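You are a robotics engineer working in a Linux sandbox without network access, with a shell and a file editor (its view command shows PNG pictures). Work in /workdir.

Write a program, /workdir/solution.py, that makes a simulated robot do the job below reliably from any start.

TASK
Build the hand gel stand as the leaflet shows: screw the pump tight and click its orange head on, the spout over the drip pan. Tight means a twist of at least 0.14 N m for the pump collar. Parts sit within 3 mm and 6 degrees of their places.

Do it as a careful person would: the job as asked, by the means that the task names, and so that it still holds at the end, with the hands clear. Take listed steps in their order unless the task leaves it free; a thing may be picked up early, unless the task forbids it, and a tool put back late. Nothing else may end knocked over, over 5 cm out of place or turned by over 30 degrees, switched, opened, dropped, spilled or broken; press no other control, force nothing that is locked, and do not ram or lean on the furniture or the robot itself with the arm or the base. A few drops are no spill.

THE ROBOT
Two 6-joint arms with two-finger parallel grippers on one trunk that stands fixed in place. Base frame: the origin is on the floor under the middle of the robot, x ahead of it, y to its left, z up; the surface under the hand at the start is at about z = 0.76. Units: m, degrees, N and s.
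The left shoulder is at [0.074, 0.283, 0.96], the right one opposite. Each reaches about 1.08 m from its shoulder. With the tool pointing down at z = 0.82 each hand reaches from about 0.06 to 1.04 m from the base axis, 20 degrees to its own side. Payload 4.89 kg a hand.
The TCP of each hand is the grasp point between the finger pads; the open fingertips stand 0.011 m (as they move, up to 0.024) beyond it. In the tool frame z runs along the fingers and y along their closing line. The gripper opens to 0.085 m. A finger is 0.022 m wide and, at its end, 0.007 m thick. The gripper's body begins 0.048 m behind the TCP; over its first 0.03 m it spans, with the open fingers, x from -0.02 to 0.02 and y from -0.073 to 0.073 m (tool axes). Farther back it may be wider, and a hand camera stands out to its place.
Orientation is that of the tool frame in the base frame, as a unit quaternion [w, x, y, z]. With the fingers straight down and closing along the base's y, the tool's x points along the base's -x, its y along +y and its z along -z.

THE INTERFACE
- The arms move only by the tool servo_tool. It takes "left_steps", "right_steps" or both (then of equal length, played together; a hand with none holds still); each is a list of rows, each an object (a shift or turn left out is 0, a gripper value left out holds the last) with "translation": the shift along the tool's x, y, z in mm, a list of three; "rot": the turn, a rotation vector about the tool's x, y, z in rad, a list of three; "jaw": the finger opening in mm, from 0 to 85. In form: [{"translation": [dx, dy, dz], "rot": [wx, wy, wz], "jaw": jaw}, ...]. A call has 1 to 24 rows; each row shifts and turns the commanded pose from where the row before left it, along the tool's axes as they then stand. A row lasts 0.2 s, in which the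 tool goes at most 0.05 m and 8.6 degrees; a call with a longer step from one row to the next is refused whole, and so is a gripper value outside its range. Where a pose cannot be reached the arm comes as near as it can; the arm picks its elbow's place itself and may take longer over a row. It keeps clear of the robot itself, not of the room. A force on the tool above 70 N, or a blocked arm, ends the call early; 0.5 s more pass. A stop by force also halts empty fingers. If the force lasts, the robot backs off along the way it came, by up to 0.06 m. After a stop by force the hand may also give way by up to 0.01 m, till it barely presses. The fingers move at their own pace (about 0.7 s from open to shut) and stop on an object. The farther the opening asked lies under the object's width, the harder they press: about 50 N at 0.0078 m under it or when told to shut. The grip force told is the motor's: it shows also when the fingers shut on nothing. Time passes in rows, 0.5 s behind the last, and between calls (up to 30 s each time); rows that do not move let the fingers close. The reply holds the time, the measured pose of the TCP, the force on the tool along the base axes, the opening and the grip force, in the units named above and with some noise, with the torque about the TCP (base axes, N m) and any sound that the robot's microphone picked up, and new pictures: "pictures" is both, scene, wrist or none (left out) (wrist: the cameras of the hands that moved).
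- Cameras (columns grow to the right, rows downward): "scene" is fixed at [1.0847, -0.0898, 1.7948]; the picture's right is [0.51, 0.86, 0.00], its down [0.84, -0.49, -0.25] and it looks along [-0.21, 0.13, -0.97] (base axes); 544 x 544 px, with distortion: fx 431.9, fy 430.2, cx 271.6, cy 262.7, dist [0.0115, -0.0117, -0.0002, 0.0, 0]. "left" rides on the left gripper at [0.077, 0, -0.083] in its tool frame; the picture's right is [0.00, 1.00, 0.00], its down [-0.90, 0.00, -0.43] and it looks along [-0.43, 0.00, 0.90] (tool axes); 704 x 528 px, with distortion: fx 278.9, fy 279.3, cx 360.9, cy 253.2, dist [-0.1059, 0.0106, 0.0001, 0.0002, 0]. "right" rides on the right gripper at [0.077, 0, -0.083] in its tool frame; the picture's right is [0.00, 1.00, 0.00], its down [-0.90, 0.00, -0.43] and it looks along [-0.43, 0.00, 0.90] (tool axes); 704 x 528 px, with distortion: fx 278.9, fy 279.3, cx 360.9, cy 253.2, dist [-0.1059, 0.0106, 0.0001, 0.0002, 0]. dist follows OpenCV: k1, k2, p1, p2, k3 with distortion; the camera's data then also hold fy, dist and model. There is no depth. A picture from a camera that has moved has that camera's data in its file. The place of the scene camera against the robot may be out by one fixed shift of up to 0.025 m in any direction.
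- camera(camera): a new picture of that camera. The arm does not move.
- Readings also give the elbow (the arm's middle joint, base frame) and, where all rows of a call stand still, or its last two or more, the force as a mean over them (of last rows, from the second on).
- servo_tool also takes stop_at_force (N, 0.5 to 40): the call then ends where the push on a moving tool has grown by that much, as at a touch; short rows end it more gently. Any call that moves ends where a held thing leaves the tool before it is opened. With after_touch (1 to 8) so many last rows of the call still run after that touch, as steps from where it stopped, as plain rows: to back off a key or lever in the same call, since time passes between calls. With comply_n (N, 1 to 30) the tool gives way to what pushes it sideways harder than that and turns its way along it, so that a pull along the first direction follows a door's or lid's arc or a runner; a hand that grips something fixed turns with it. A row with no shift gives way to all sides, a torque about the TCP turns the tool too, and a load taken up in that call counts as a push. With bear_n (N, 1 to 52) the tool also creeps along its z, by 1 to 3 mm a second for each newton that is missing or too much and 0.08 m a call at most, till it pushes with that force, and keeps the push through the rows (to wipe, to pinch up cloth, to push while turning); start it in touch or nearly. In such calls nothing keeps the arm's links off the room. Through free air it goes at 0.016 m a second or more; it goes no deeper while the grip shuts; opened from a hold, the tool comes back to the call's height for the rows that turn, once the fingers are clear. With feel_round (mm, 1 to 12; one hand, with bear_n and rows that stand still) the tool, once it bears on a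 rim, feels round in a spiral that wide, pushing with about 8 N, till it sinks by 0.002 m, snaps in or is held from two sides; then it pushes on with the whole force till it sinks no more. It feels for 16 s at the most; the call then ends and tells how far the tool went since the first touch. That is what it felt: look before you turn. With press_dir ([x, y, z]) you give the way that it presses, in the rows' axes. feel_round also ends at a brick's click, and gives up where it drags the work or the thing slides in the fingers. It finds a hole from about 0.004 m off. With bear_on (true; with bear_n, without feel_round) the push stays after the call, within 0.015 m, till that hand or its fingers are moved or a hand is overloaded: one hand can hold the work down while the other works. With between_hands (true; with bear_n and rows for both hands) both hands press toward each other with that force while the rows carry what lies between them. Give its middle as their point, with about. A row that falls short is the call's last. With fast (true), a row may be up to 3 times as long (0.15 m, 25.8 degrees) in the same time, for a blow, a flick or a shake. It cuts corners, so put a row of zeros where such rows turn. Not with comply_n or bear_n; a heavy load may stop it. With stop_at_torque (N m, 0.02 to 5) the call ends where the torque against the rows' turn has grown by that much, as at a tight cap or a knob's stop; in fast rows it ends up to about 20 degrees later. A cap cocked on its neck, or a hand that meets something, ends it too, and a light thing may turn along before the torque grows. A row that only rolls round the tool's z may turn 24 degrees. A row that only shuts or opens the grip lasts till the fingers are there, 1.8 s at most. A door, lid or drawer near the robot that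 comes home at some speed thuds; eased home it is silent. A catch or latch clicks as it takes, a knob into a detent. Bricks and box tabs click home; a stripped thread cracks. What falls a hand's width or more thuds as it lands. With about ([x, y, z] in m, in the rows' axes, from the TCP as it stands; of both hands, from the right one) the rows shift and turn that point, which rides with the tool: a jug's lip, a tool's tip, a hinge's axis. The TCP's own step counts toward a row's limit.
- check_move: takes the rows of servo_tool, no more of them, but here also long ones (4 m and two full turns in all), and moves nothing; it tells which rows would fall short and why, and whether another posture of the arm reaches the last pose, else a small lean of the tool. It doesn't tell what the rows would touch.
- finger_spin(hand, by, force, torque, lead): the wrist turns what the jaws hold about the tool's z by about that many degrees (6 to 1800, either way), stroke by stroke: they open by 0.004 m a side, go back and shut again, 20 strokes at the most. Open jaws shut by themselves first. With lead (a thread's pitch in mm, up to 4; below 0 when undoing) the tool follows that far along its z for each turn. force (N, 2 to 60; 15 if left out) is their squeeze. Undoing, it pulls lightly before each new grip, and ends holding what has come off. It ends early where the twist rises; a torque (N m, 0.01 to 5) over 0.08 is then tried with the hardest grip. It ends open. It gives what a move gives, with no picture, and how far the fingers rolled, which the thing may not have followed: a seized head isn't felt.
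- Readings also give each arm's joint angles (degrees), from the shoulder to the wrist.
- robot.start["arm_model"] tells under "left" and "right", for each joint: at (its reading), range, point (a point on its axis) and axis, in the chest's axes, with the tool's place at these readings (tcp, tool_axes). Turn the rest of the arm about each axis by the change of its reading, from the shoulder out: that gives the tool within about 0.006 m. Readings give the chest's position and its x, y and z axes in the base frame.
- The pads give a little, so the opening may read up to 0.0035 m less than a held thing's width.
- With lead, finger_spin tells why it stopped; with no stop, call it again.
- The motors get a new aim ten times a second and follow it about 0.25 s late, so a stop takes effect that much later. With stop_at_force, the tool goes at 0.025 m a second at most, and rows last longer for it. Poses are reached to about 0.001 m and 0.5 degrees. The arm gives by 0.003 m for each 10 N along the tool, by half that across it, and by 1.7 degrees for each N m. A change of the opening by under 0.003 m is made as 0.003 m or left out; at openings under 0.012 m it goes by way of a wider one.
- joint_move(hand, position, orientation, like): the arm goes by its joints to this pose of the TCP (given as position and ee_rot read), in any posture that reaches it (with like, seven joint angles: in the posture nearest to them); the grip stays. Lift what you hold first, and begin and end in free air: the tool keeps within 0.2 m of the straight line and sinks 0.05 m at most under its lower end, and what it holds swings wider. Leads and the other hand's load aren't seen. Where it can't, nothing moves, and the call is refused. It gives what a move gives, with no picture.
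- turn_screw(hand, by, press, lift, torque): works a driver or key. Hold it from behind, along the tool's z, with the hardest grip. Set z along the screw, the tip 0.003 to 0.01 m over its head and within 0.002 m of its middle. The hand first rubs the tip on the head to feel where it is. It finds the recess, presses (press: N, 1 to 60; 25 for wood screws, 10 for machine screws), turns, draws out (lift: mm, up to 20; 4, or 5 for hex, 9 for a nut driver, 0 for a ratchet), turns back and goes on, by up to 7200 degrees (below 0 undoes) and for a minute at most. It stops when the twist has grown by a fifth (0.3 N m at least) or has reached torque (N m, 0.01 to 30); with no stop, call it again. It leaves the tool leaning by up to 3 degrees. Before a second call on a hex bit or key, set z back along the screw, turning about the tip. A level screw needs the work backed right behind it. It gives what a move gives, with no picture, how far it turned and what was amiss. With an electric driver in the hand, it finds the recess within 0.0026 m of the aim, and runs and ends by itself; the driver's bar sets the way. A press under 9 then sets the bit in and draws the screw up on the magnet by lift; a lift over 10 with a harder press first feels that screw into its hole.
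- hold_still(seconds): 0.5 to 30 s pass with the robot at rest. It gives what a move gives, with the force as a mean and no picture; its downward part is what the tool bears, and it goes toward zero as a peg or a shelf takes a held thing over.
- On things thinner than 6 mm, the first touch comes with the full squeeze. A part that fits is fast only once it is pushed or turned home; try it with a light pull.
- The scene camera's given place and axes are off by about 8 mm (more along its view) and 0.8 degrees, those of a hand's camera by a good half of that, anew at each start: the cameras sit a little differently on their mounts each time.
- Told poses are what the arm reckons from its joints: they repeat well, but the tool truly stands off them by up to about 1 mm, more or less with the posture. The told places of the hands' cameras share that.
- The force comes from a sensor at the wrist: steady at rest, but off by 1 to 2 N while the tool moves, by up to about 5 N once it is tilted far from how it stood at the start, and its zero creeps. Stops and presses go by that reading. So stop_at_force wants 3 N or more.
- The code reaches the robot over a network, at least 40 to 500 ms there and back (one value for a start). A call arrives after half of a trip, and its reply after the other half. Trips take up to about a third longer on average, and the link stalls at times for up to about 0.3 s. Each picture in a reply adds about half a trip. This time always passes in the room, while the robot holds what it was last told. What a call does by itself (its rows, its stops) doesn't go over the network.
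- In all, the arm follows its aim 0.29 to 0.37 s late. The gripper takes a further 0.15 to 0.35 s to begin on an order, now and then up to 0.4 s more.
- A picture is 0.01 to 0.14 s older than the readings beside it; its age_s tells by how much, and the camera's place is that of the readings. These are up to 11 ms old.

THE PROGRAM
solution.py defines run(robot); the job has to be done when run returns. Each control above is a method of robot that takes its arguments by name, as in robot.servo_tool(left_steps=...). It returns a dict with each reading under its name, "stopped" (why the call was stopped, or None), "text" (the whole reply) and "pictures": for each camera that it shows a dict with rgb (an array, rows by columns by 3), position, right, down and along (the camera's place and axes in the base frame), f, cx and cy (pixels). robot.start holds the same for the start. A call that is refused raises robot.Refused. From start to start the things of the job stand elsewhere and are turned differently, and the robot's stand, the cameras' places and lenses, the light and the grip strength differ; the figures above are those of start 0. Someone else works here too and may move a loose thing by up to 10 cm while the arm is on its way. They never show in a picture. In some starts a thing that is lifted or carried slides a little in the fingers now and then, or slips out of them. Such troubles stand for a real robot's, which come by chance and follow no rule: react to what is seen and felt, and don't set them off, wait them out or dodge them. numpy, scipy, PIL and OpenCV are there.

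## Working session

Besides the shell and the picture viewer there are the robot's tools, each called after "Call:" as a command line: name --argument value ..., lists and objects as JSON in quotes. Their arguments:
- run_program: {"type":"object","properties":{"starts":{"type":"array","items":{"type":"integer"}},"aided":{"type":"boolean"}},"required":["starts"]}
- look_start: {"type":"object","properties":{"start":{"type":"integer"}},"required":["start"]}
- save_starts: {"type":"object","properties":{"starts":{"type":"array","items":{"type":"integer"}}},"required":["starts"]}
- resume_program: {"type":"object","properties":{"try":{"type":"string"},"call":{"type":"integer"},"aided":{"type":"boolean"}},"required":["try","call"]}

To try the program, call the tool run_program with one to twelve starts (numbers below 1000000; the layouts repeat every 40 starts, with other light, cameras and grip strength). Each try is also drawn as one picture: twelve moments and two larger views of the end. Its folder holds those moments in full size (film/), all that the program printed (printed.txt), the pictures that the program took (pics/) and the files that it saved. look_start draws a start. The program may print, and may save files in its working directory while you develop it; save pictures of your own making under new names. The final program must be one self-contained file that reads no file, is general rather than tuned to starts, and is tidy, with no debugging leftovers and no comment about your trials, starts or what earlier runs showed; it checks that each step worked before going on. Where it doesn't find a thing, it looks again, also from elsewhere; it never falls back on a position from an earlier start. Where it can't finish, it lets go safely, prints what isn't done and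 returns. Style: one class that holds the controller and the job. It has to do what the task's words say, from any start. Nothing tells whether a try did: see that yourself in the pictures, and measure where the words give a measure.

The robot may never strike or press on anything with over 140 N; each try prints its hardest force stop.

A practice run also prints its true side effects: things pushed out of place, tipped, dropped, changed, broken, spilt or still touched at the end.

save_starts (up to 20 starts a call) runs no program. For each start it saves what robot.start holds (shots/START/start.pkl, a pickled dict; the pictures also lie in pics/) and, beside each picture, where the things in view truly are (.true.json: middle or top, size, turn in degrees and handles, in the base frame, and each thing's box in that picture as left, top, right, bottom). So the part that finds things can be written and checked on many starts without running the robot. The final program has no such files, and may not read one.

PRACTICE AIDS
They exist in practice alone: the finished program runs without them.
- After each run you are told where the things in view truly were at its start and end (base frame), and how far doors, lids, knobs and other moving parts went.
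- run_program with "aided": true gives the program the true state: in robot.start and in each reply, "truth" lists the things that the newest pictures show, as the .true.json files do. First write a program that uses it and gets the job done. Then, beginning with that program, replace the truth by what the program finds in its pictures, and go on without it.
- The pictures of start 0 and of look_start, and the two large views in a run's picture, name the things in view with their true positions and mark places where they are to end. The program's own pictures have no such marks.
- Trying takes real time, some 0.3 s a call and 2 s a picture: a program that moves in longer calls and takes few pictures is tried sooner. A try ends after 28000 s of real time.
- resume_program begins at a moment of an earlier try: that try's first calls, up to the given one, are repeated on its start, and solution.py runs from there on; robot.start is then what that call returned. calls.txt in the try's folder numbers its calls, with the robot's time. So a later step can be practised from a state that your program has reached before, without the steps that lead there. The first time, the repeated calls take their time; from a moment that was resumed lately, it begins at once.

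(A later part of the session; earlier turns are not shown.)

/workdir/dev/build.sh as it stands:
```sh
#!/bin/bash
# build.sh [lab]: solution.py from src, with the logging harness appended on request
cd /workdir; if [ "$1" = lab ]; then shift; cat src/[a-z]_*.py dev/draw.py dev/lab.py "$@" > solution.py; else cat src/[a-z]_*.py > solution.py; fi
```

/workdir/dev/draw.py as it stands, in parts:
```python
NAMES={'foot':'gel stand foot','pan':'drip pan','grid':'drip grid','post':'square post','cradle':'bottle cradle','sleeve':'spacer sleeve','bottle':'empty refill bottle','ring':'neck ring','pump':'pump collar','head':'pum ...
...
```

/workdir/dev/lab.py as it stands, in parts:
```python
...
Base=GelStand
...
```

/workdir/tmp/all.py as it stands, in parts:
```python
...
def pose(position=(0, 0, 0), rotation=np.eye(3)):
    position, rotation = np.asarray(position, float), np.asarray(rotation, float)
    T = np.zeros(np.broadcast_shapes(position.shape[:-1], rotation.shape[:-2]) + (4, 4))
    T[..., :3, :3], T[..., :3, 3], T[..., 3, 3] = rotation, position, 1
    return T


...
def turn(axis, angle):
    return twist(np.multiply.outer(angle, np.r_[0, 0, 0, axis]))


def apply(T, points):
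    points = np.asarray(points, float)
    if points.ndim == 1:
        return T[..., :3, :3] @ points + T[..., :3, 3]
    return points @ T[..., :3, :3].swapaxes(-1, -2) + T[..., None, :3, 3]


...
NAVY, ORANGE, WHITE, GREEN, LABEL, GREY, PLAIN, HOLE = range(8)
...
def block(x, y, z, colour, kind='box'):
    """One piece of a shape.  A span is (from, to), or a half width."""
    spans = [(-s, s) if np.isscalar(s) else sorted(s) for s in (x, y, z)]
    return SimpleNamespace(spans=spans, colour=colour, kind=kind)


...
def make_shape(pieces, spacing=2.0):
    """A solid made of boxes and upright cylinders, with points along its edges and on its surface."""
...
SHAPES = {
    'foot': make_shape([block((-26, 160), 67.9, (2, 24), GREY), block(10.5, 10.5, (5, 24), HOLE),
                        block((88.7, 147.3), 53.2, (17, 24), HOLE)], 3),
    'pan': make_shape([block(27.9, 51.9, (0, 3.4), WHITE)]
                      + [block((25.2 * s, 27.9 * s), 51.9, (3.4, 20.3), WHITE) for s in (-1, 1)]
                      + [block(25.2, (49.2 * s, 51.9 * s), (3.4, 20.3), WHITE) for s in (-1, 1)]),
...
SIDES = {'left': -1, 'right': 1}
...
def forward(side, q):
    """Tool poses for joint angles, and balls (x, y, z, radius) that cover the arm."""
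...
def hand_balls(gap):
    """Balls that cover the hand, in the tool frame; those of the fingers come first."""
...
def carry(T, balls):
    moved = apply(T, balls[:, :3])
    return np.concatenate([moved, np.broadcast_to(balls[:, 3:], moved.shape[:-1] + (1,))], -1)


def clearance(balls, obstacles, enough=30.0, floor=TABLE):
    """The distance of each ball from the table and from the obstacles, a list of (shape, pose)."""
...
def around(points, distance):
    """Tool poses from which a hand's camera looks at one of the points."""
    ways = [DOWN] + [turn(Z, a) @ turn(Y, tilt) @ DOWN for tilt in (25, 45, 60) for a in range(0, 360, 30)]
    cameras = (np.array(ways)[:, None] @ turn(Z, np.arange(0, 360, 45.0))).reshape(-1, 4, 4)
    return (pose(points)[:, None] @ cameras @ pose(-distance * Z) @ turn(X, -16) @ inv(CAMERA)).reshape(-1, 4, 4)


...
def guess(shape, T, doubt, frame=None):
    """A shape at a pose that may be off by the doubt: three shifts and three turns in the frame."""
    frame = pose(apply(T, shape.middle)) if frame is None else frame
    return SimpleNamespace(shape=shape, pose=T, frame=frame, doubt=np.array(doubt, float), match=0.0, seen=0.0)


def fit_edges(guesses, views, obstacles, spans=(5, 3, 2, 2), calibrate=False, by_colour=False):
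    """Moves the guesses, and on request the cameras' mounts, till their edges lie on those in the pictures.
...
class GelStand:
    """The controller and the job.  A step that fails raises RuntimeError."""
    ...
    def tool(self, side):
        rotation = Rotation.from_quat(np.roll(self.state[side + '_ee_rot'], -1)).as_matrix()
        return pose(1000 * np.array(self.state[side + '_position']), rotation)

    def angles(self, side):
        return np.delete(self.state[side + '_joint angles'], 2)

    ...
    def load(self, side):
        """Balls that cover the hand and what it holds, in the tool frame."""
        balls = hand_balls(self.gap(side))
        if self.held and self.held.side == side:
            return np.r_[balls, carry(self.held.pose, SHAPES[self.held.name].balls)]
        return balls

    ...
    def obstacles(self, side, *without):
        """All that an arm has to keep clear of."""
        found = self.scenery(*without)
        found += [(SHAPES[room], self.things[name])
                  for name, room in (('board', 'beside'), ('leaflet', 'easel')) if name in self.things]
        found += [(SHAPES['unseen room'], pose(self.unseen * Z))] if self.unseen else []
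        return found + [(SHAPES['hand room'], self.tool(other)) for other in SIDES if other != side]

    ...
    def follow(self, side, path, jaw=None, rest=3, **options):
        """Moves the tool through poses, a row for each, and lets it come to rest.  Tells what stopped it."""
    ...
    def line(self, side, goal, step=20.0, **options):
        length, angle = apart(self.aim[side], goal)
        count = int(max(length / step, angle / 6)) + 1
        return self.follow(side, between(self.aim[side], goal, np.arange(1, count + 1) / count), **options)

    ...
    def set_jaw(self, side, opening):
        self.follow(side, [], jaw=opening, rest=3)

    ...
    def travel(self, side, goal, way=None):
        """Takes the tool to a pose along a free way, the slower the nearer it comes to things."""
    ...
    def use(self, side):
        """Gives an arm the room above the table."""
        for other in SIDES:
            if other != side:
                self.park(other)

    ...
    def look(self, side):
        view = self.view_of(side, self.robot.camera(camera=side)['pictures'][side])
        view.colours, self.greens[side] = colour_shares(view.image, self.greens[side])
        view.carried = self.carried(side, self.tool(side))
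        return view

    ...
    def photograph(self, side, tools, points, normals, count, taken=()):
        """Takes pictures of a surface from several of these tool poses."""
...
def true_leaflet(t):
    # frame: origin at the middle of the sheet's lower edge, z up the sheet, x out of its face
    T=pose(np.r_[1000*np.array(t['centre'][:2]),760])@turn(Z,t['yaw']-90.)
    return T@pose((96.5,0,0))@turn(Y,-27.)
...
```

```bash
cd /workdir; rm -f dev/resume.txt; grep -n "def true_leaflet" -A6 dev/draw.py; cat > dev/x5.py <<'E'
def run(robot):
    J=GelStand(robot); k=int(os.getcwd().split('start')[1]); J.things=pickle.load(open(f'/workdir/lay/start{k}/found.pkl','rb')); J.unseen=None
    for side in SIDES: J.line(side,pose(60*Z)@J.aim[side])
    side='right'; J.use(side); J.set_jaw(side,10); L0=J.things['leaflet']; N=NAMES['leaflet']
    def tr():
        for cam in ('scene','left'):
            J.robot.camera(camera=cam)
            if N in J.robot.fresh: t=J.robot.truth[N]; return np.r_[1000*np.array(t['centre']),t['yaw'],t['tilt']]
    t0=tr()
    if t0 is None: print('no truth'); return
    S=np.array([60,-420,960.]); EL=20
    def coords(q,c):
        sw,li,el=np.radians(q[:3]); out=np.array([np.cos(sw),np.sin(sw),0]); ac=np.cross(Z,out); res=[]
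        knee=S+425*(out*np.sin(li)+Z*np.cos(li))
        for a in (li,li+el):
            al=out*np.sin(a)+Z*np.cos(a); res+=[(c-knee)@al,(c-knee)@np.cross(al,ac)*(1 if np.cross(al,ac)[2]<0 else -1)]
        return np.r_[(c-knee)@ac,res]
    t=t0
    for depth in (88,78,70,62,52,40,25):
        L=pose(t[:3])@turn(Z,t[3]-t0[3])@pose(-t0[:3])@L0; J.things['leaflet']=L; corner=apply(L,(0,-210,297)); r=corner[:2]-S[:2]
        def Q(across):
            sw=np.degrees(np.arctan2(r[1],r[0])-np.arcsin(across/norm(r))); lift=50
            while lift<95:
                c=coords([sw,lift,EL],corner)
                if (c[2] if c[1]<0 else c[4])<depth: break
                lift+=.05
            return np.array([sw,lift,EL,lift+EL-85,90,0])
        T=lambda a: forward(side,Q(a))[0]
        first=245 if norm(r)<490 else 150
        try: J.travel(side,T(first))
        except RuntimeError as e: print(depth,e); continue
        moved=False
        for across in np.arange(first-4,130 if first>200 else -10,-4.0):
            if clearance(carry(T(across),hand_balls(10)),J.obstacles(side),100).min()<5: print('hand near'); break
            st=J.follow(side,[T(across)],rest=2); new=tr()
            if new is None: print('lost truth'); break
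            if st or abs(new-t).max()>1.5 or abs(new-t)[3:].max()>.5: moved=True; break
        print('depth',depth,'CONTACT' if moved else 'free','across, along/below upper, along/below fore',coords(J.angles(side),corner).round(0),new-t if new is not None else None,st or '',flush=True)
        J.aim[side]=J.tool(side); J.follow(side,[T(a) for a in np.linspace(across,first,8)]); new=tr(); t=t if new is None else new
E
dev/build.sh lab dev/x5.py
```

```text
26:def true_leaflet(t):
27-    # frame: origin at the middle of the sheet's lower edge, z up the sheet, x out of its face
28-    T=pose(np.r_[1000*np.array(t['centre'][:2]),760])@turn(Z,t['yaw']-90.)
29-    return T@pose((96.5,0,0))@turn(Y,-27.)
30-def rough_pose(name,t):
31-    if name=='leaflet': return true_leaflet(t)
32-    T=true_pose(name,t)
```

Call:
run_program --starts '[17,14,18,21,26,1]' --aided true

```text
start 17: the program ran to its end; ended at 12 s after 6 calls; force stops 0; side effects: none; picture: runs/038_start17/film.png
truly, at the start (base frame, m): drip pan middle [0.934, -0.321, 0.777], turned -149.0 degrees; drip grid middle [0.721, -0.303, 0.785], turned 121.0 degrees; square post middle [0.645, -0.18, 0.866], turned 90.0 degrees; bottle cradle middle [0.851, -0.194, 0.786], turned -33.0 degrees; spacer sleeve middle [0.541, -0.326, 0.774], turned -97.0 degrees; empty refill bottle middle [0.75, 0.12, 0.826], turned 94.0 degrees; neck ring middle [0.899, 0.117, 0.78], turned -31.0 degrees; hand gel sign middle [0.589, 0.196, 0.816], turned -171.0 degrees; pump collar middle [0.593, 0.01, 0.777], turned 0.0 degrees; pump head middle [0.903, -0.07, 0.78], turned 110.0 degrees; gel stand leaflet middle [0.399, 0.0, 0.893], turned 92.0 degrees; wet wipe pack middle [0.742, -0.512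, 0.785], turned 176.0 degrees; gel stand foot middle [0.757, -0.03, 0.783], turned 90.0 degrees; wet wipe pack middle [0.758, -0.615, 0.876], turned 93.0 degrees; green parts board middle [0.74, -0.03, 0.808], turned 90.0 degrees; wet wipe pack middle [0.848, -0.559, 0.836], turned 173.0 degrees
truly, at the end (base frame, m): drip pan middle [0.934, -0.321, 0.777], turned -149.0 degrees; drip grid middle [0.721, -0.303, 0.785], turned 121.0 degrees; square post middle [0.645, -0.18, 0.866], turned 90.0 degrees; bottle cradle middle [0.851, -0.194, 0.786], turned -33.0 degrees; spacer sleeve middle [0.541, -0.326, 0.774], turned -97.0 degrees; empty refill bottle middle [0.75, 0.12, 0.826], turned 94.0 degrees; neck ring middle [0.899, 0.117, 0.78], turned -31.0 degrees; hand gel sign middle [0.589, 0.196, 0.816], turned -171.0 degrees; pump collar middle [0.593, 0.01, 0.777], turned 0.0 degrees; pump head middle [0.903, -0.07, 0.78], turned 110.0 degrees; spray bottle trigger middle [0.357, 0.724, 0.985], turned to -0.0 degrees (shut 0.0, open 20.0); spray bottle middle [0.37, 0.69, 0.895], turned -70.0 degrees; wet wipe pack middle [0.742, -0.512, 0.785], turned 176.0 degrees; wet wipe pack middle [0.758, -0.615, 0.876], turned 93.0 degrees; gel stand foot middle [0.757, -0.03, 0.783], turned 90.0 degrees; wet wipe pack middle [0.848, -0.559, 0.836], turned 173.0 degrees
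truly, parts that move: spray bottle trigger turns from 0 (shut) to 20 (open) degrees: -0 at the start, -0 to -0 on the way, -0 at the end
no truth

start 14: the program ran to its end; ended at 14 s after 6 calls; force stops 0; side effects: none; picture: runs/038_start14/film.png
truly, at the start (base frame, m): drip pan middle [0.995, -0.385, 0.77], turned 72.0 degrees; drip grid middle [0.706, -0.404, 0.785], turned -124.0 degrees; square post middle [0.695, -0.28, 0.866], turned 90.0 degrees; bottle cradle middle [0.874, -0.264, 0.786], turned 111.0 degrees; spacer sleeve middle [0.835, -0.517, 0.774], turned 37.0 degrees; empty refill bottle middle [0.639, 0.204, 0.826], turned -4.0 degrees; neck ring middle [0.855, 0.175, 0.781], turned 81.0 degrees; hand gel sign middle [0.591, 0.083, 0.781], turned -87.0 degrees; pump collar middle [0.756, 0.028, 0.788], turned 145.0 degrees; pump head middle [0.98, -0.059, 0.769], turned -27.0 degrees; gel stand leaflet middle [0.467, -0.039, 0.893], turned 93.0 degrees
truly, at the end (base frame, m): drip pan middle [0.995, -0.385, 0.77], turned 72.0 degrees; drip grid middle [0.706, -0.404, 0.785], turned -124.0 degrees; square post middle [0.695, -0.28, 0.866], turned 90.0 degrees; bottle cradle middle [0.874, -0.264, 0.786], turned 111.0 degrees; spacer sleeve middle [0.835, -0.517, 0.774], turned 37.0 degrees; empty refill bottle middle [0.639, 0.204, 0.826], turned -4.0 degrees; neck ring middle [0.855, 0.175, 0.781], turned 81.0 degrees; hand gel sign middle [0.591, 0.083, 0.781], turned -87.0 degrees; pump collar middle [0.756, 0.028, 0.788], turned 145.0 degrees; pump head middle [0.98, -0.059, 0.769], turned -27.0 degrees; spray bottle trigger middle [0.407, 0.625, 0.985], turned to -0.0 degrees (shut 0.0, open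 20.0); spray bottle middle [0.42, 0.59, 0.895], turned -70.0 degrees
truly, parts that move: spray bottle trigger turns from 0 (shut) to 20 (open) degrees: -0 at the start, -0 to -0 on the way, -0 at the end
no truth

start 18: the program ran to its end; ended at 13 s after 6 calls; force stops 0; side effects: none; picture: runs/038_start18/film.png
truly, at the start (base frame, m): drip pan middle [1.003, -0.009, 0.77], turned 172.0 degrees; drip grid middle [0.697, -0.382, 0.78], turned 162.0 degrees; square post middle [0.695, -0.18, 0.866], turned 90.0 degrees; bottle cradle middle [0.913, -0.161, 0.786], turned 65.0 degrees; spacer sleeve middle [0.671, -0.286, 0.799], turned 8.0 degrees; empty refill bottle middle [0.8, 0.12, 0.826], turned 94.0 degrees; neck ring middle [0.861, 0.269, 0.781], turned 52.0 degrees; hand gel sign middle [0.663, 0.198, 0.816], turned 136.0 degrees; pump collar middle [0.638, -0.179, 0.788], turned -81.0 degrees; pump head middle [0.953, 0.073, 0.78], turned 106.0 degrees; kitchen scale middle [0.76, 0.45, 0.769], turned 90.0 degrees; gel stand leaflet middle [0.448, 0.105, 0.893], turned 94.0 degrees; kitchen scale tare button middle [0.846, 0.505, 0.779], slid to -0.0 (shut 0.0, open 0.002); green parts board middle [0.79, -0.03, 0.808], turned 90.0 degrees; gel stand foot middle [0.807, -0.03, 0.783], turned 90.0 degrees
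truly, at the end (base frame, m): drip pan middle [1.003, -0.009, 0.77], turned 172.0 degrees; drip grid middle [0.697, -0.382, 0.78], turned 162.0 degrees; square post middle [0.695, -0.18, 0.866], turned 90.0 degrees; bottle cradle middle [0.913, -0.161, 0.786], turned 65.0 degrees; spacer sleeve middle [0.671, -0.286, 0.799], turned 8.0 degrees; empty refill bottle middle [0.8, 0.12, 0.826], turned 94.0 degrees; neck ring middle [0.861, 0.269, 0.781], turned 52.0 degrees; hand gel sign middle [0.663, 0.198, 0.816], turned 136.0 degrees; pump collar middle [0.638, -0.179, 0.788], turned -81.0 degrees; pump head middle [0.953, 0.073, 0.78], turned 106.0 degrees; spray bottle trigger middle [0.407, 0.724, 0.985], turned to -0.0 degrees (shut 0.0, open 20.0); spray bottle middle [0.42, 0.69, 0.895], turned -70.0 degrees
truly, parts that move: kitchen scale tare button slides from 0 (shut) to 2 (open) mm: -0 at the start, -0 to -0 on the way, -0 at the end; spray bottle trigger turns from 0 (shut) to 20 (open) degrees: -0 at the start, -0 to -0 on the way, -0 at the end
no truth

start 21: the program ran to its end; ended at 59 s after 51 calls; force stops 0; side effects: none; picture: runs/038_start21/film.png
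truly, at the start (base frame, m): drip pan middle [0.774, -0.248, 0.781], turned 8.0 degrees; drip grid middle [0.582, -0.467, 0.78], turned 82.0 degrees; square post middle [0.645, -0.28, 0.866], turned 90.0 degrees; bottle cradle middle [0.927, -0.233, 0.775], turned -179.0 degrees; spacer sleeve middle [0.715, -0.327, 0.799], turned 111.0 degrees; empty refill bottle middle [0.75, 0.02, 0.826], turned 94.0 degrees; neck ring middle [0.794, 0.141, 0.781], turned -79.0 degrees; hand gel sign middle [0.544, 0.028, 0.792], turned -94.0 degrees; pump collar middle [0.678, -0.008, 0.788], turned -35.0 degrees; pump head middle [0.932, -0.049, 0.769], turned -177.0 degrees; wet wipe pack middle [0.742, -0.612, 0.785], turned 176.0 degrees; wet wipe pack middle [0.758, -0.714, 0.876], turned 93.0 degrees; gel stand leaflet middle [0.417, -0.157, 0.893], turned 86.0 degrees; wet wipe pack middle [0.638, -0.768, 0.834], turned 2.0 degrees; wet wipe pack middle [0.849, -0.659, 0.836], turned 173.0 degrees; wet wipe pack middle [0.599, -0.786, 0.785], turned -111.0 degrees
truly, at the end (base frame, m): drip pan middle [0.774, -0.248, 0.781], turned 8.0 degrees; drip grid middle [0.582, -0.467, 0.78], turned 82.0 degrees; square post middle [0.645, -0.28, 0.866], turned 90.0 degrees; bottle cradle middle [0.927, -0.233, 0.775], turned -179.0 degrees; spacer sleeve middle [0.715, -0.327, 0.799], turned 111.0 degrees; empty refill bottle middle [0.75, 0.02, 0.826], turned 94.0 degrees; neck ring middle [0.794, 0.141, 0.781], turned -79.0 degrees; hand gel sign middle [0.544, 0.028, 0.792], turned -94.0 degrees; pump collar middle [0.678, -0.008, 0.788], turned -35.0 degrees; pump head middle [0.932, -0.049, 0.769], turned -177.0 degrees; spray bottle trigger middle [0.357, 0.625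, 0.985], turned to -0.0 degrees (shut 0.0, open 20.0); wet wipe pack middle [0.758, -0.714, 0.876], turned 93.0 degrees; wet wipe pack middle [0.599, -0.786, 0.785], turned -111.0 degrees; spray bottle middle [0.37, 0.59, 0.895], turned -70.0 degrees; wet wipe pack middle [0.742, -0.612, 0.785], turned 176.0 degrees; wet wipe pack middle [0.849, -0.659, 0.836], turned 173.0 degrees
truly, parts that move: spray bottle trigger turns from 0 (shut) to 20 (open) degrees: -0 at the start, -0 to -0 on the way, -0 at the end
lost truth
depth 88 free across, along/below upper, along/below fore [ 241. -236.   73. -197.  150.] None 
lost truth
depth 78 free across, along/below upper, along/below fore [ 241. -236.   73. -197.  149.] None 
lost truth
depth 70 free across, along/below upper, along/below fore [ 241. -235.   70. -197.  146.] None 
lost truth
depth 62 free across, along/below upper, along/below fore [ 241. -232.   62. -197.  138.] None 
lost truth
depth 52 free across, along/below upper, along/below fore [ 241. -229.   51. -198.  126.] None 
lost truth
depth 40 free across, along/below upper, along/below fore [ 241. -226.   39. -200.  113.] None 
hand near
depth 25 free across, along/below upper, along/below fore [ 245. -228.   24. -207.   99.] None

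start 26: the program crashed; ended at 18 s after 6 calls; force stops 0; side effects: none; picture: runs/038_start26/film.png
truly, at the start (base frame, m): drip pan middle [0.919, -0.148, 0.781], turned -31.0 degrees; drip grid middle [0.668, -0.198, 0.78], turned -106.0 degrees; square post middle [0.745, -0.08, 0.866], turned 90.0 degrees; bottle cradle middle [0.901, -0.046, 0.786], turned -93.0 degrees; spacer sleeve middle [0.829, -0.226, 0.799], turned -6.0 degrees; empty refill bottle middle [0.857, 0.182, 0.826], turned 82.0 degrees; neck ring middle [0.888, 0.351, 0.781], turned 41.0 degrees; hand gel sign middle [0.643, 0.214, 0.786], turned -90.0 degrees; pump collar middle [0.684, -0.028, 0.776], turned -37.0 degrees; pump head middle [0.926, 0.234, 0.78], turned -9.0 degrees; gel stand leaflet middle [0.52, 0.11, 0.893], turned 90.0 degrees; green parts board middle [0.84, 0.07, 0.808], turned 90.0 degrees; gel stand foot middle [0.857, 0.07, 0.783], turned 90.0 degrees
truly, at the end (base frame, m): drip pan middle [0.919, -0.148, 0.781], turned -31.0 degrees; drip grid middle [0.668, -0.198, 0.78], turned -106.0 degrees; square post middle [0.745, -0.08, 0.866], turned 90.0 degrees; bottle cradle middle [0.901, -0.046, 0.786], turned -93.0 degrees; spacer sleeve middle [0.829, -0.226, 0.799], turned -6.0 degrees; empty refill bottle middle [0.857, 0.182, 0.826], turned 82.0 degrees; neck ring middle [0.888, 0.351, 0.781], turned 41.0 degrees; hand gel sign middle [0.643, 0.214, 0.786], turned -90.0 degrees; pump collar middle [0.684, -0.028, 0.776], turned -37.0 degrees; pump head middle [0.926, 0.234, 0.78], turned -9.0 degrees; gel stand leaflet middle [0.52, 0.11, 0.893], turned 90.0 degrees; green parts board middle [0.84, 0.07, 0.808],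 turned 90.0 degrees; gel stand foot middle [0.857, 0.07, 0.783], turned 90.0 degrees; spray bottle middle [0.47, 0.79, 0.895], turned -70.0 degrees
hand near
Traceback (most recent call last):
  File "solution.py", line 1819, in run
    print('depth',depth,'CONTACT' if moved else 'free','across, along/below upper, along/below fore',coords(J.angles(side),corner).round(0),new-t if new is not None else None,st or '',flush=True)
                                                                                                                                                     ^^^
UnboundLocalError: cannot access local variable 'new' where it is not associated with a value

start 1: the program ran to its end; ended at 13 s after 6 calls; force stops 0; side effects: none; picture: runs/038_start1/film.png
truly, at the start (base frame, m): drip pan middle [1.005, 0.014, 0.779], turned 75.0 degrees; drip grid middle [0.778, -0.27, 0.785], turned -66.0 degrees; square post middle [0.745, -0.13, 0.866], turned 90.0 degrees; bottle cradle middle [0.91, -0.12, 0.786], turned 90.0 degrees; spacer sleeve middle [0.793, -0.172, 0.799], turned -31.0 degrees; empty refill bottle middle [0.85, 0.17, 0.826], turned 94.0 degrees; neck ring middle [0.971, 0.329, 0.781], turned -7.0 degrees; hand gel sign middle [0.711, 0.232, 0.816], turned 13.0 degrees; pump collar middle [0.685, -0.129, 0.788], turned -106.0 degrees; pump head middle [0.952, 0.223, 0.78], turned -22.0 degrees; gel stand leaflet middle [0.499, 0.084, 0.893], turned 94.0 degrees
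truly, at the end (base frame, m): drip pan middle [1.005, 0.014, 0.779], turned 75.0 degrees; drip grid middle [0.778, -0.27, 0.785], turned -66.0 degrees; square post middle [0.745, -0.13, 0.866], turned 90.0 degrees; bottle cradle middle [0.91, -0.12, 0.786], turned 90.0 degrees; spacer sleeve middle [0.793, -0.172, 0.799], turned -31.0 degrees; empty refill bottle middle [0.85, 0.17, 0.826], turned 94.0 degrees; neck ring middle [0.971, 0.329, 0.781], turned -7.0 degrees; hand gel sign middle [0.711, 0.232, 0.816], turned 13.0 degrees; pump collar middle [0.685, -0.129, 0.788], turned -106.0 degrees; pump head middle [0.952, 0.223, 0.78], turned -22.0 degrees; spray bottle trigger middle [0.457, 0.774, 0.985], turned to -0.0 degrees (shut 0.0, open 20.0); spray bottle middle [0.47, 0.74, 0.895], turned -70.0 degrees
truly, parts that move: spray bottle trigger turns from 0 (shut) to 20 (open) degrees: -0 at the start, -0 to -0 on the way, -0 at the end
no truth
```

```bash
cd /workdir; python - <<'E'
s=open('dev/x5.py').read()
a=s.index("    side='right'"); b=s.index("    S=np.array")
s=s[:a]+'''    side='right'; J.set_jaw(side,10); L0=J.things['leaflet']; sh=SHAPES['leaflet']
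    tools=around([apply(L0,(0,120,120))],330); tools=tools[tools[:,1,3]>L0[1,3]+280]
    V=J.photograph('left',tools,apply(L0,sh.skin+sh.normal),sh.normal@L0[:3,:3].T,1); cur=[L0]
    def tr():
        g=guess(sh,cur[0],(8,8,.1,.05,.05,2),pose(apply(cur[0],(0,0,0)))); fit_edges([g],[Base.look(J,'left')],[],(8,5,3,2)); cur[0]=g.pose
        return np.r_[g.pose[:3,3],np.degrees(np.arctan2(g.pose[1,1],g.pose[0,1])),0]
    tr(); t0=tr(); print('rest',t0,tr()-t0,tr()-t0)
'''+s[b:]
s=s.replace("pose(t[:3])@turn(Z,t[3]-t0[3])@pose(-t0[:3])@L0","pose(t[:3]-t0[:3]+L0[:3,3])@turn(Z,t[3]-t0[3])@pose(-L0[:3,3])@L0").replace("moved=False\n","moved=False; new=t; st=None\n").replace("abs(new-t).max()>1.5 or abs(new-t)[3:].max()>.5","abs(new-t).max()>1.0 or abs(new-t)[3:].max()>.3")
open('dev/x5.py','w').write(s)
E
dev/build.sh lab dev/x5.py
```

```text
(no output)
```

Call:
run_program --starts '[17,14,18,1]'

```text
start 17: the program ran to its end; ended at 199 s after 241 calls; force stops 0; side effects: none; picture: runs/039_start17/film.png
truly, at the start (base frame, m): drip pan middle [0.934, -0.321, 0.777], turned -149.0 degrees; drip grid middle [0.721, -0.303, 0.785], turned 121.0 degrees; square post middle [0.645, -0.18, 0.866], turned 90.0 degrees; bottle cradle middle [0.851, -0.194, 0.786], turned -33.0 degrees; spacer sleeve middle [0.541, -0.326, 0.774], turned -97.0 degrees; empty refill bottle middle [0.75, 0.12, 0.826], turned 94.0 degrees; neck ring middle [0.899, 0.117, 0.78], turned -31.0 degrees; hand gel sign middle [0.589, 0.196, 0.816], turned -171.0 degrees; pump collar middle [0.593, 0.01, 0.777], turned 0.0 degrees; pump head middle [0.903, -0.07, 0.78], turned 110.0 degrees; gel stand leaflet middle [0.399, 0.0, 0.893], turned 92.0 degrees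; wet wipe pack middle [0.742, -0.512, 0.785], turned 176.0 degrees; gel stand foot middle [0.757, -0.03, 0.783], turned 90.0 degrees; wet wipe pack middle [0.758, -0.615, 0.876], turned 93.0 degrees; green parts board middle [0.74, -0.03, 0.808], turned 90.0 degrees; wet wipe pack middle [0.848, -0.559, 0.836], turned 173.0 degrees
truly, at the end (base frame, m): drip pan middle [0.934, -0.321, 0.777], turned -149.0 degrees; drip grid middle [0.721, -0.303, 0.785], turned 121.0 degrees; square post middle [0.645, -0.18, 0.866], turned 90.0 degrees; bottle cradle middle [0.851, -0.194, 0.786], turned -33.0 degrees; spacer sleeve middle [0.541, -0.326, 0.774], turned -97.0 degrees; empty refill bottle middle [0.75, 0.12, 0.826], turned 94.0 degrees; neck ring middle [0.899, 0.117, 0.78], turned -31.0 degrees; hand gel sign middle [0.589, 0.196, 0.816], turned -171.0 degrees; pump collar middle [0.593, 0.01, 0.777], turned 0.0 degrees; pump head middle [0.903, -0.07, 0.78], turned 110.0 degrees; wet wipe pack middle [0.742, -0.512, 0.785], turned 176.0 degrees; wet wipe pack middle [0.758, -0.615, 0.876], turned 93.0 degrees; wet wipe pack middle [0.848, -0.559, 0.836], turned 173.0 degrees; wet wipe pack middle [0.637, -0.668, 0.834], turned 2.0 degrees; gel stand leaflet middle [0.399, 0.0, 0.893], turned 92.0 degrees; wet wipe pack middle [0.599, -0.686, 0.785], turned -111.0 degrees
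rest [496.4  10.4 760.7  91.6   0. ] [-0.   0.1  0.   0.   0. ] [-0.  -0.1  0.  -0.   0. ]
depth 88 CONTACT across, along/below upper, along/below fore [ 201. -122.   88.  -84.  125.] [-0.3 -1.1  0.1 -0.1  0. ] 
depth 78 CONTACT across, along/below upper, along/below fore [ 193. -115.   77.  -82.  111.] [-0.2 -1.2  0.  -0.1  0. ] 
depth 70 CONTACT across, along/below upper, along/below fore [ 205. -121.   69.  -90.  107.] [-0. -1.  0. -0.  0.] 
depth 62 CONTACT across, along/below upper, along/below fore [165. -97.  62. -69.  92.] [ 0.1 -1.1 -0.1  0.1  0. ] 
hand near
depth 52 free across, along/below upper, along/below fore [162. -93.  50. -71.  79.] [-0.  -0.3 -0.1 -0.   0. ] 
hand near
depth 40 free across, along/below upper, along/below fore [ 185. -104.   41.  -83.   75.] [-0.1 -0.1 -0.1 -0.   0. ] 
hand near
depth 25 free across, along/below upper, along/below fore [ 185. -102.   25.  -88.   58.] [-0.1 -0.3 -0.1 -0.   0. ]

start 14: the program ran to its end; ended at 251 s after 194 calls; force stops 0; side effects: none; picture: runs/039_start14/film.png
truly, at the start (base frame, m): drip pan middle [0.995, -0.385, 0.77], turned 72.0 degrees; drip grid middle [0.706, -0.404, 0.785], turned -124.0 degrees; square post middle [0.695, -0.28, 0.866], turned 90.0 degrees; bottle cradle middle [0.874, -0.264, 0.786], turned 111.0 degrees; spacer sleeve middle [0.835, -0.517, 0.774], turned 37.0 degrees; empty refill bottle middle [0.639, 0.204, 0.826], turned -4.0 degrees; neck ring middle [0.855, 0.175, 0.781], turned 81.0 degrees; hand gel sign middle [0.591, 0.083, 0.781], turned -87.0 degrees; pump collar middle [0.756, 0.028, 0.788], turned 145.0 degrees; pump head middle [0.98, -0.059, 0.769], turned -27.0 degrees; gel stand leaflet middle [0.467, -0.039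, 0.893], turned 93.0 degrees
truly, at the end (base frame, m): drip pan middle [0.995, -0.385, 0.77], turned 72.0 degrees; drip grid middle [0.706, -0.404, 0.785], turned -124.0 degrees; square post middle [0.695, -0.28, 0.866], turned 90.0 degrees; bottle cradle middle [0.874, -0.264, 0.786], turned 111.0 degrees; empty refill bottle middle [0.639, 0.204, 0.826], turned -4.0 degrees; neck ring middle [0.855, 0.175, 0.781], turned 81.0 degrees; hand gel sign middle [0.59, 0.086, 0.778], turned -89.0 degrees; pump collar middle [0.744, 0.015, 0.787], turned -135.0 degrees; pump head middle [0.98, -0.059, 0.769], turned -27.0 degrees; wet wipe pack middle [0.792, -0.612, 0.785], turned 176.0 degrees; gel stand foot middle [0.807, -0.13, 0.783], turned 90.0 degrees; green parts board middle [0.79, -0.13, 0.808], turned 90.0 degrees; gel stand leaflet middle [0.46, -0.029, 0.893], turned 92.0 degrees; wet wipe pack middle [0.808, -0.714, 0.876], turned 93.0 degrees; kitchen scale middle [0.76, 0.35, 0.769], turned 90.0 degrees; wet wipe pack middle [0.899, -0.659, 0.836], turned 173.0 degrees
truly, parts that move: kitchen scale tare button slides from 0 (shut) to 2 (open) mm: -0 at the start, -0 to -0 on the way, -0 at the end
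rest [560.8 -34.3 760.2  91.    0. ] [-0.2 -0.2 -0.  -0.   0. ] [-0.2 -0.1 -0.   0.   0. ]
hand near
depth 88 free across, along/below upper, along/below fore [157. -54.  87. -21. 101.] [-0.1  0.1 -0.1  0.   0. ] 
hand near
depth 78 free across, along/below upper, along/below fore [185. -66.  81. -33.  99.] [ 0.1 -0.  -0.1  0.   0. ] 
depth 70 CONTACT across, along/below upper, along/below fore [192. -67.  69. -40.  87.] [-0.6  1.5 -0.1 -0.1  0. ] 
hand near
depth 62 free across, along/below upper, along/below fore [205. -73.  64. -46.  85.] [ 0.1  0.1 -0.   0.   0. ] 
hand near
depth 52 free across, along/below upper, along/below fore [218. -78.  51. -56.  75.] [-0.1  0.1 -0.  -0.   0. ] 
depth 40 CONTACT across, along/below upper, along/below fore [217. -76.  38. -59.  61.] [-1.1  2.3 -0.  -0.2  0. ] 
depth 25 CONTACT across, along/below upper, along/below fore [218. -76.  29. -61.  54.] [-1.7  3.2  0.  -0.6  0. ]

start 18: the program ran to its end; ended at 72 s after 36 calls; force stops 6, the hardest at 85 N; side effects: gs post is still touched; picture: runs/039_start18/film.png
truly, at the start (base frame, m): drip pan middle [1.003, -0.009, 0.77], turned 172.0 degrees; drip grid middle [0.697, -0.382, 0.78], turned 162.0 degrees; square post middle [0.695, -0.18, 0.866], turned 90.0 degrees; bottle cradle middle [0.913, -0.161, 0.786], turned 65.0 degrees; spacer sleeve middle [0.671, -0.286, 0.799], turned 8.0 degrees; empty refill bottle middle [0.8, 0.12, 0.826], turned 94.0 degrees; neck ring middle [0.861, 0.269, 0.781], turned 52.0 degrees; hand gel sign middle [0.663, 0.198, 0.816], turned 136.0 degrees; pump collar middle [0.638, -0.179, 0.788], turned -81.0 degrees; pump head middle [0.953, 0.073, 0.78], turned 106.0 degrees; kitchen scale middle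 [0.76, 0.45, 0.769], turned 90.0 degrees; gel stand leaflet middle [0.448, 0.105, 0.893], turned 94.0 degrees; kitchen scale tare button middle [0.846, 0.505, 0.779], slid to -0.0 (shut 0.0, open 0.002); green parts board middle [0.79, -0.03, 0.808], turned 90.0 degrees; gel stand foot middle [0.807, -0.03, 0.783], turned 90.0 degrees
truly, at the end (base frame, m): drip pan middle [1.003, -0.009, 0.77], turned 172.0 degrees; drip grid middle [0.698, -0.394, 0.78], turned 162.0 degrees; square post middle [0.694, -0.194, 0.866], turned 91.0 degrees; bottle cradle middle [0.913, -0.171, 0.786], turned 65.0 degrees; spacer sleeve middle [0.671, -0.298, 0.799], turned 9.0 degrees; empty refill bottle middle [0.797, 0.109, 0.826], turned 94.0 degrees; neck ring middle [0.856, 0.259, 0.781], turned 53.0 degrees; hand gel sign middle [0.66, 0.186, 0.816], turned 136.0 degrees; pump collar middle [0.658, -0.19, 0.788], turned 3.0 degrees; pump head middle [0.95, 0.063, 0.78], turned 107.0 degrees; green parts board middle [0.788, -0.043, 0.808], turned 91.0 degrees; gel stand foot middle [0.805, -0.042, 0.783], turned 91.0 degrees; gel stand leaflet middle [0.448, 0.105, 0.893], turned 94.0 degrees; spray bottle middle [0.42, 0.69, 0.895], turned -70.0 degrees; kitchen scale middle [0.76, 0.45, 0.769], turned 90.0 degrees; sponge middle [0.58, 0.68, 0.776]
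truly, parts that move: kitchen scale tare button slides from 0 (shut) to 2 (open) mm: -0 at the start, -0 to -0 on the way, -0 at the end
rest [543.6 112.4 760.3  92.8   0. ] [-0.2 -0.4  0.  -0.1  0. ] [-0.3 -0.4  0.  -0.2  0. ]
hand near
depth 88 free across, along/below upper, along/below fore [245. -24.  96.  11.  98.] [0. 0. 0. 0. 0.] 
hand near
depth 78 free across, along/below upper, along/below fore [240. -19.  77.   8.  79.] [0. 0. 0. 0. 0.] 
hand near
depth 70 free across, along/below upper, along/below fore [247. -21.  67.   2.  70.] [0. 0. 0. 0. 0.] 
hand near
depth 62 free across, along/below upper, along/below fore [245. -21.  75.   6.  78.] [0. 0. 0. 0. 0.] 
52 the right arm did not get through: stopped in row 5 (right hand): the force on the tool passed its limit at 82 N (the readings are from after the stop); the commanded pose is now the measured one
40 the right arm did not get through: stopped in row 11 (right hand): the force on the tool passed its limit at 85 N (the readings are from after the stop); the commanded pose is now the measured one
25 the right arm did not get through: stopped in row 5 (right hand): the force on the tool passed its limit at 83 N (the readings are from after the stop); the commanded pose is now the measured one

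start 1: the program ran to its end; ended at 112 s after 91 calls; force stops 0; side effects: none; picture: runs/039_start1/film.png
truly, at the start (base frame, m): drip pan middle [1.005, 0.014, 0.779], turned 75.0 degrees; drip grid middle [0.778, -0.27, 0.785], turned -66.0 degrees; square post middle [0.745, -0.13, 0.866], turned 90.0 degrees; bottle cradle middle [0.91, -0.12, 0.786], turned 90.0 degrees; spacer sleeve middle [0.793, -0.172, 0.799], turned -31.0 degrees; empty refill bottle middle [0.85, 0.17, 0.826], turned 94.0 degrees; neck ring middle [0.971, 0.329, 0.781], turned -7.0 degrees; hand gel sign middle [0.711, 0.232, 0.816], turned 13.0 degrees; pump collar middle [0.685, -0.129, 0.788], turned -106.0 degrees; pump head middle [0.952, 0.223, 0.78], turned -22.0 degrees; gel stand leaflet middle [0.499, 0.084, 0.893], turned 94.0 degrees
truly, at the end (base frame, m): drip pan middle [1.005, 0.014, 0.779], turned 75.0 degrees; drip grid middle [0.778, -0.27, 0.785], turned -66.0 degrees; square post middle [0.745, -0.13, 0.866], turned 90.0 degrees; bottle cradle middle [0.91, -0.12, 0.786], turned 90.0 degrees; spacer sleeve middle [0.793, -0.172, 0.799], turned -31.0 degrees; empty refill bottle middle [0.85, 0.17, 0.826], turned 94.0 degrees; neck ring middle [0.971, 0.329, 0.781], turned -7.0 degrees; hand gel sign middle [0.711, 0.232, 0.816], turned 13.0 degrees; pump collar middle [0.685, -0.129, 0.788], turned -106.0 degrees; pump head middle [0.952, 0.223, 0.78], turned -22.0 degrees; gel stand leaflet middle [0.497, 0.094, 0.893], turned 93.0 degrees; green parts board middle [0.84, 0.02, 0.808], turned 90.0 degrees; gel stand foot middle [0.857, 0.02, 0.783], turned 90.0 degrees; kitchen scale middle [0.81, 0.5, 0.769], turned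 90.0 degrees; spray bottle middle [0.47, 0.74, 0.895], turned -70.0 degrees; sponge middle [0.63, 0.73, 0.776]
rest [595.6  87.6 761.   93.8   0. ] [ 0.1 -0.   0.   0.   0. ] [ 0.1 -0.1  0.   0.   0. ]
hand near
depth 88 free across, along/below upper, along/below fore [110.  55. 113.  90.  88.] [ 0.2 -0.4  0.2  0.1  0. ] 
hand near
depth 78 free across, along/below upper, along/below fore [119.  55. 104.  87.  79.] [ 0.1 -0.3  0.1  0.   0. ] 
hand near
depth 70 free across, along/below upper, along/below fore [125.  55.  94.  84.  69.] [ 0.2 -0.3  0.1  0.1  0. ] 
hand near
depth 62 free across, along/below upper, along/below fore [133.  55.  85.  80.  62.] [ 0.1 -0.1  0.1  0.   0. ] 
hand near
depth 52 free across, along/below upper, along/below fore [148.  52.  73.  74.  51.] [ 0.1 -0.   0.   0.   0. ] 
hand near
depth 40 free across, along/below upper, along/below fore [148.  54.  62.  72.  40.] [0. 0. 0. 0. 0.] 
hand near
depth 25 free across, along/below upper, along/below fore [149.  54.  56.  72.  30.] [0. 0. 0. 0. 0.]
```

```bash
cd /workdir
cat > dev/x5.py <<'E'
def run(robot):
    import json,glob
    J=GelStand(robot); k=int(os.getcwd().split('start')[1]); J.things=pickle.load(open(f'/workdir/lay/start{k}/found.pkl','rb')); J.unseen=None
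    for f in glob.glob(f'/workdir/shots/{k}/pics/*.true.json'):
        d=json.load(open(f)); d=d if isinstance(d,list) else d.get('things',d)
        for e in d:
            if 'leaflet' in e['name']: L0=true_leaflet(e)
    for side in SIDES: J.line(side,pose(60*Z)@J.aim[side])
    side='right'; J.set_jaw(side,10); sh=SHAPES['leaflet']
    tools=around([apply(L0,(0,150,100))],300); tools=tools[tools[:,1,3]>L0[1,3]+300]
    V=J.photograph('left',tools,apply(L0,sh.skin+sh.normal),sh.normal@L0[:3,:3].T,1); cur=[L0]
    half=make_shape([block(1,(-60,210),(0,297),WHITE)],4); keep=half.edge[:,1]>-55; half.edge=half.edge[keep]; half.edge_way=half.edge_way[keep]
    def tr(update=False):
        g=guess(half,cur[0],(8,8,.1,.05,.05,2),pose(apply(cur[0],(0,0,0)))); fit_edges([g],[Base.look(J,'left')],[],(8,5,3,2,2))
        if update: cur[0]=g.pose
        return g.pose
    tr(1); tr(1); M0=tr(1); C=(0,-210,297)
    S=np.array([60,-420,960.]); EL=20
    def coords(q,c):
        sw,li,el=np.radians(q[:3]); out=np.array([np.cos(sw),np.sin(sw),0]); ac=np.cross(Z,out); res=[]
        knee=S+425*(out*np.sin(li)+Z*np.cos(li))
        for a in (li,li+el):
            al=out*np.sin(a)+Z*np.cos(a); res+=[(c-knee)@al,(c-knee)@np.cross(al,ac)*(1 if np.cross(al,ac)[2]<0 else -1)]
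        return np.r_[(c-knee)@ac,res]
    for depth in (92,82,70,55,35,10):
        M=tr(1); L=M@inv(M0)@L0; J.things['leaflet']=L; corner=apply(L,C); r=corner[:2]-S[:2]
        def Q(across):
            sw=np.degrees(np.arctan2(r[1],r[0])-np.arcsin(across/norm(r))); lift=50
            while lift<95:
                c=coords([sw,lift,EL],corner)
                if (c[2] if c[1]<0 else c[4])<depth: break
                lift+=.05
            return np.array([sw,lift,EL,lift+EL+80,90,0])
        T=lambda a: forward(side,Q(a))[0]
        first=280
        if clearance(np.r_[carry(T(first),hand_balls(10)),forward(side,Q(first))[1]],J.obstacles(side),100).min()<10: print(depth,'blocked'); continue
        try: J.travel(side,T(first))
        except RuntimeError as e: print(depth,e); continue
        shift=0; st=None
        for across in np.arange(first-5,20,-5.0):
            st=J.follow(side,[T(across)],rest=2); new=tr(); shift=(new-M)[1,3]
            if st or shift>1.5: break
        c=coords(J.angles(side),apply(new@inv(M0)@L0,C))
        print('depth',depth,'CONTACT' if shift>1.5 else 'free','across %.0f along %.0f below %.0f radial %.0f shift %.1f'%(*c[:3],np.hypot(c[1],c[2]),shift),(st or '')[:60],flush=True)
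        J.aim[side]=J.tool(side); J.follow(side,[T(a) for a in np.linspace(across,first,int((first-across)/10)+2)])
E
dev/build.sh lab dev/x5.py
```

```text
(no output)
```

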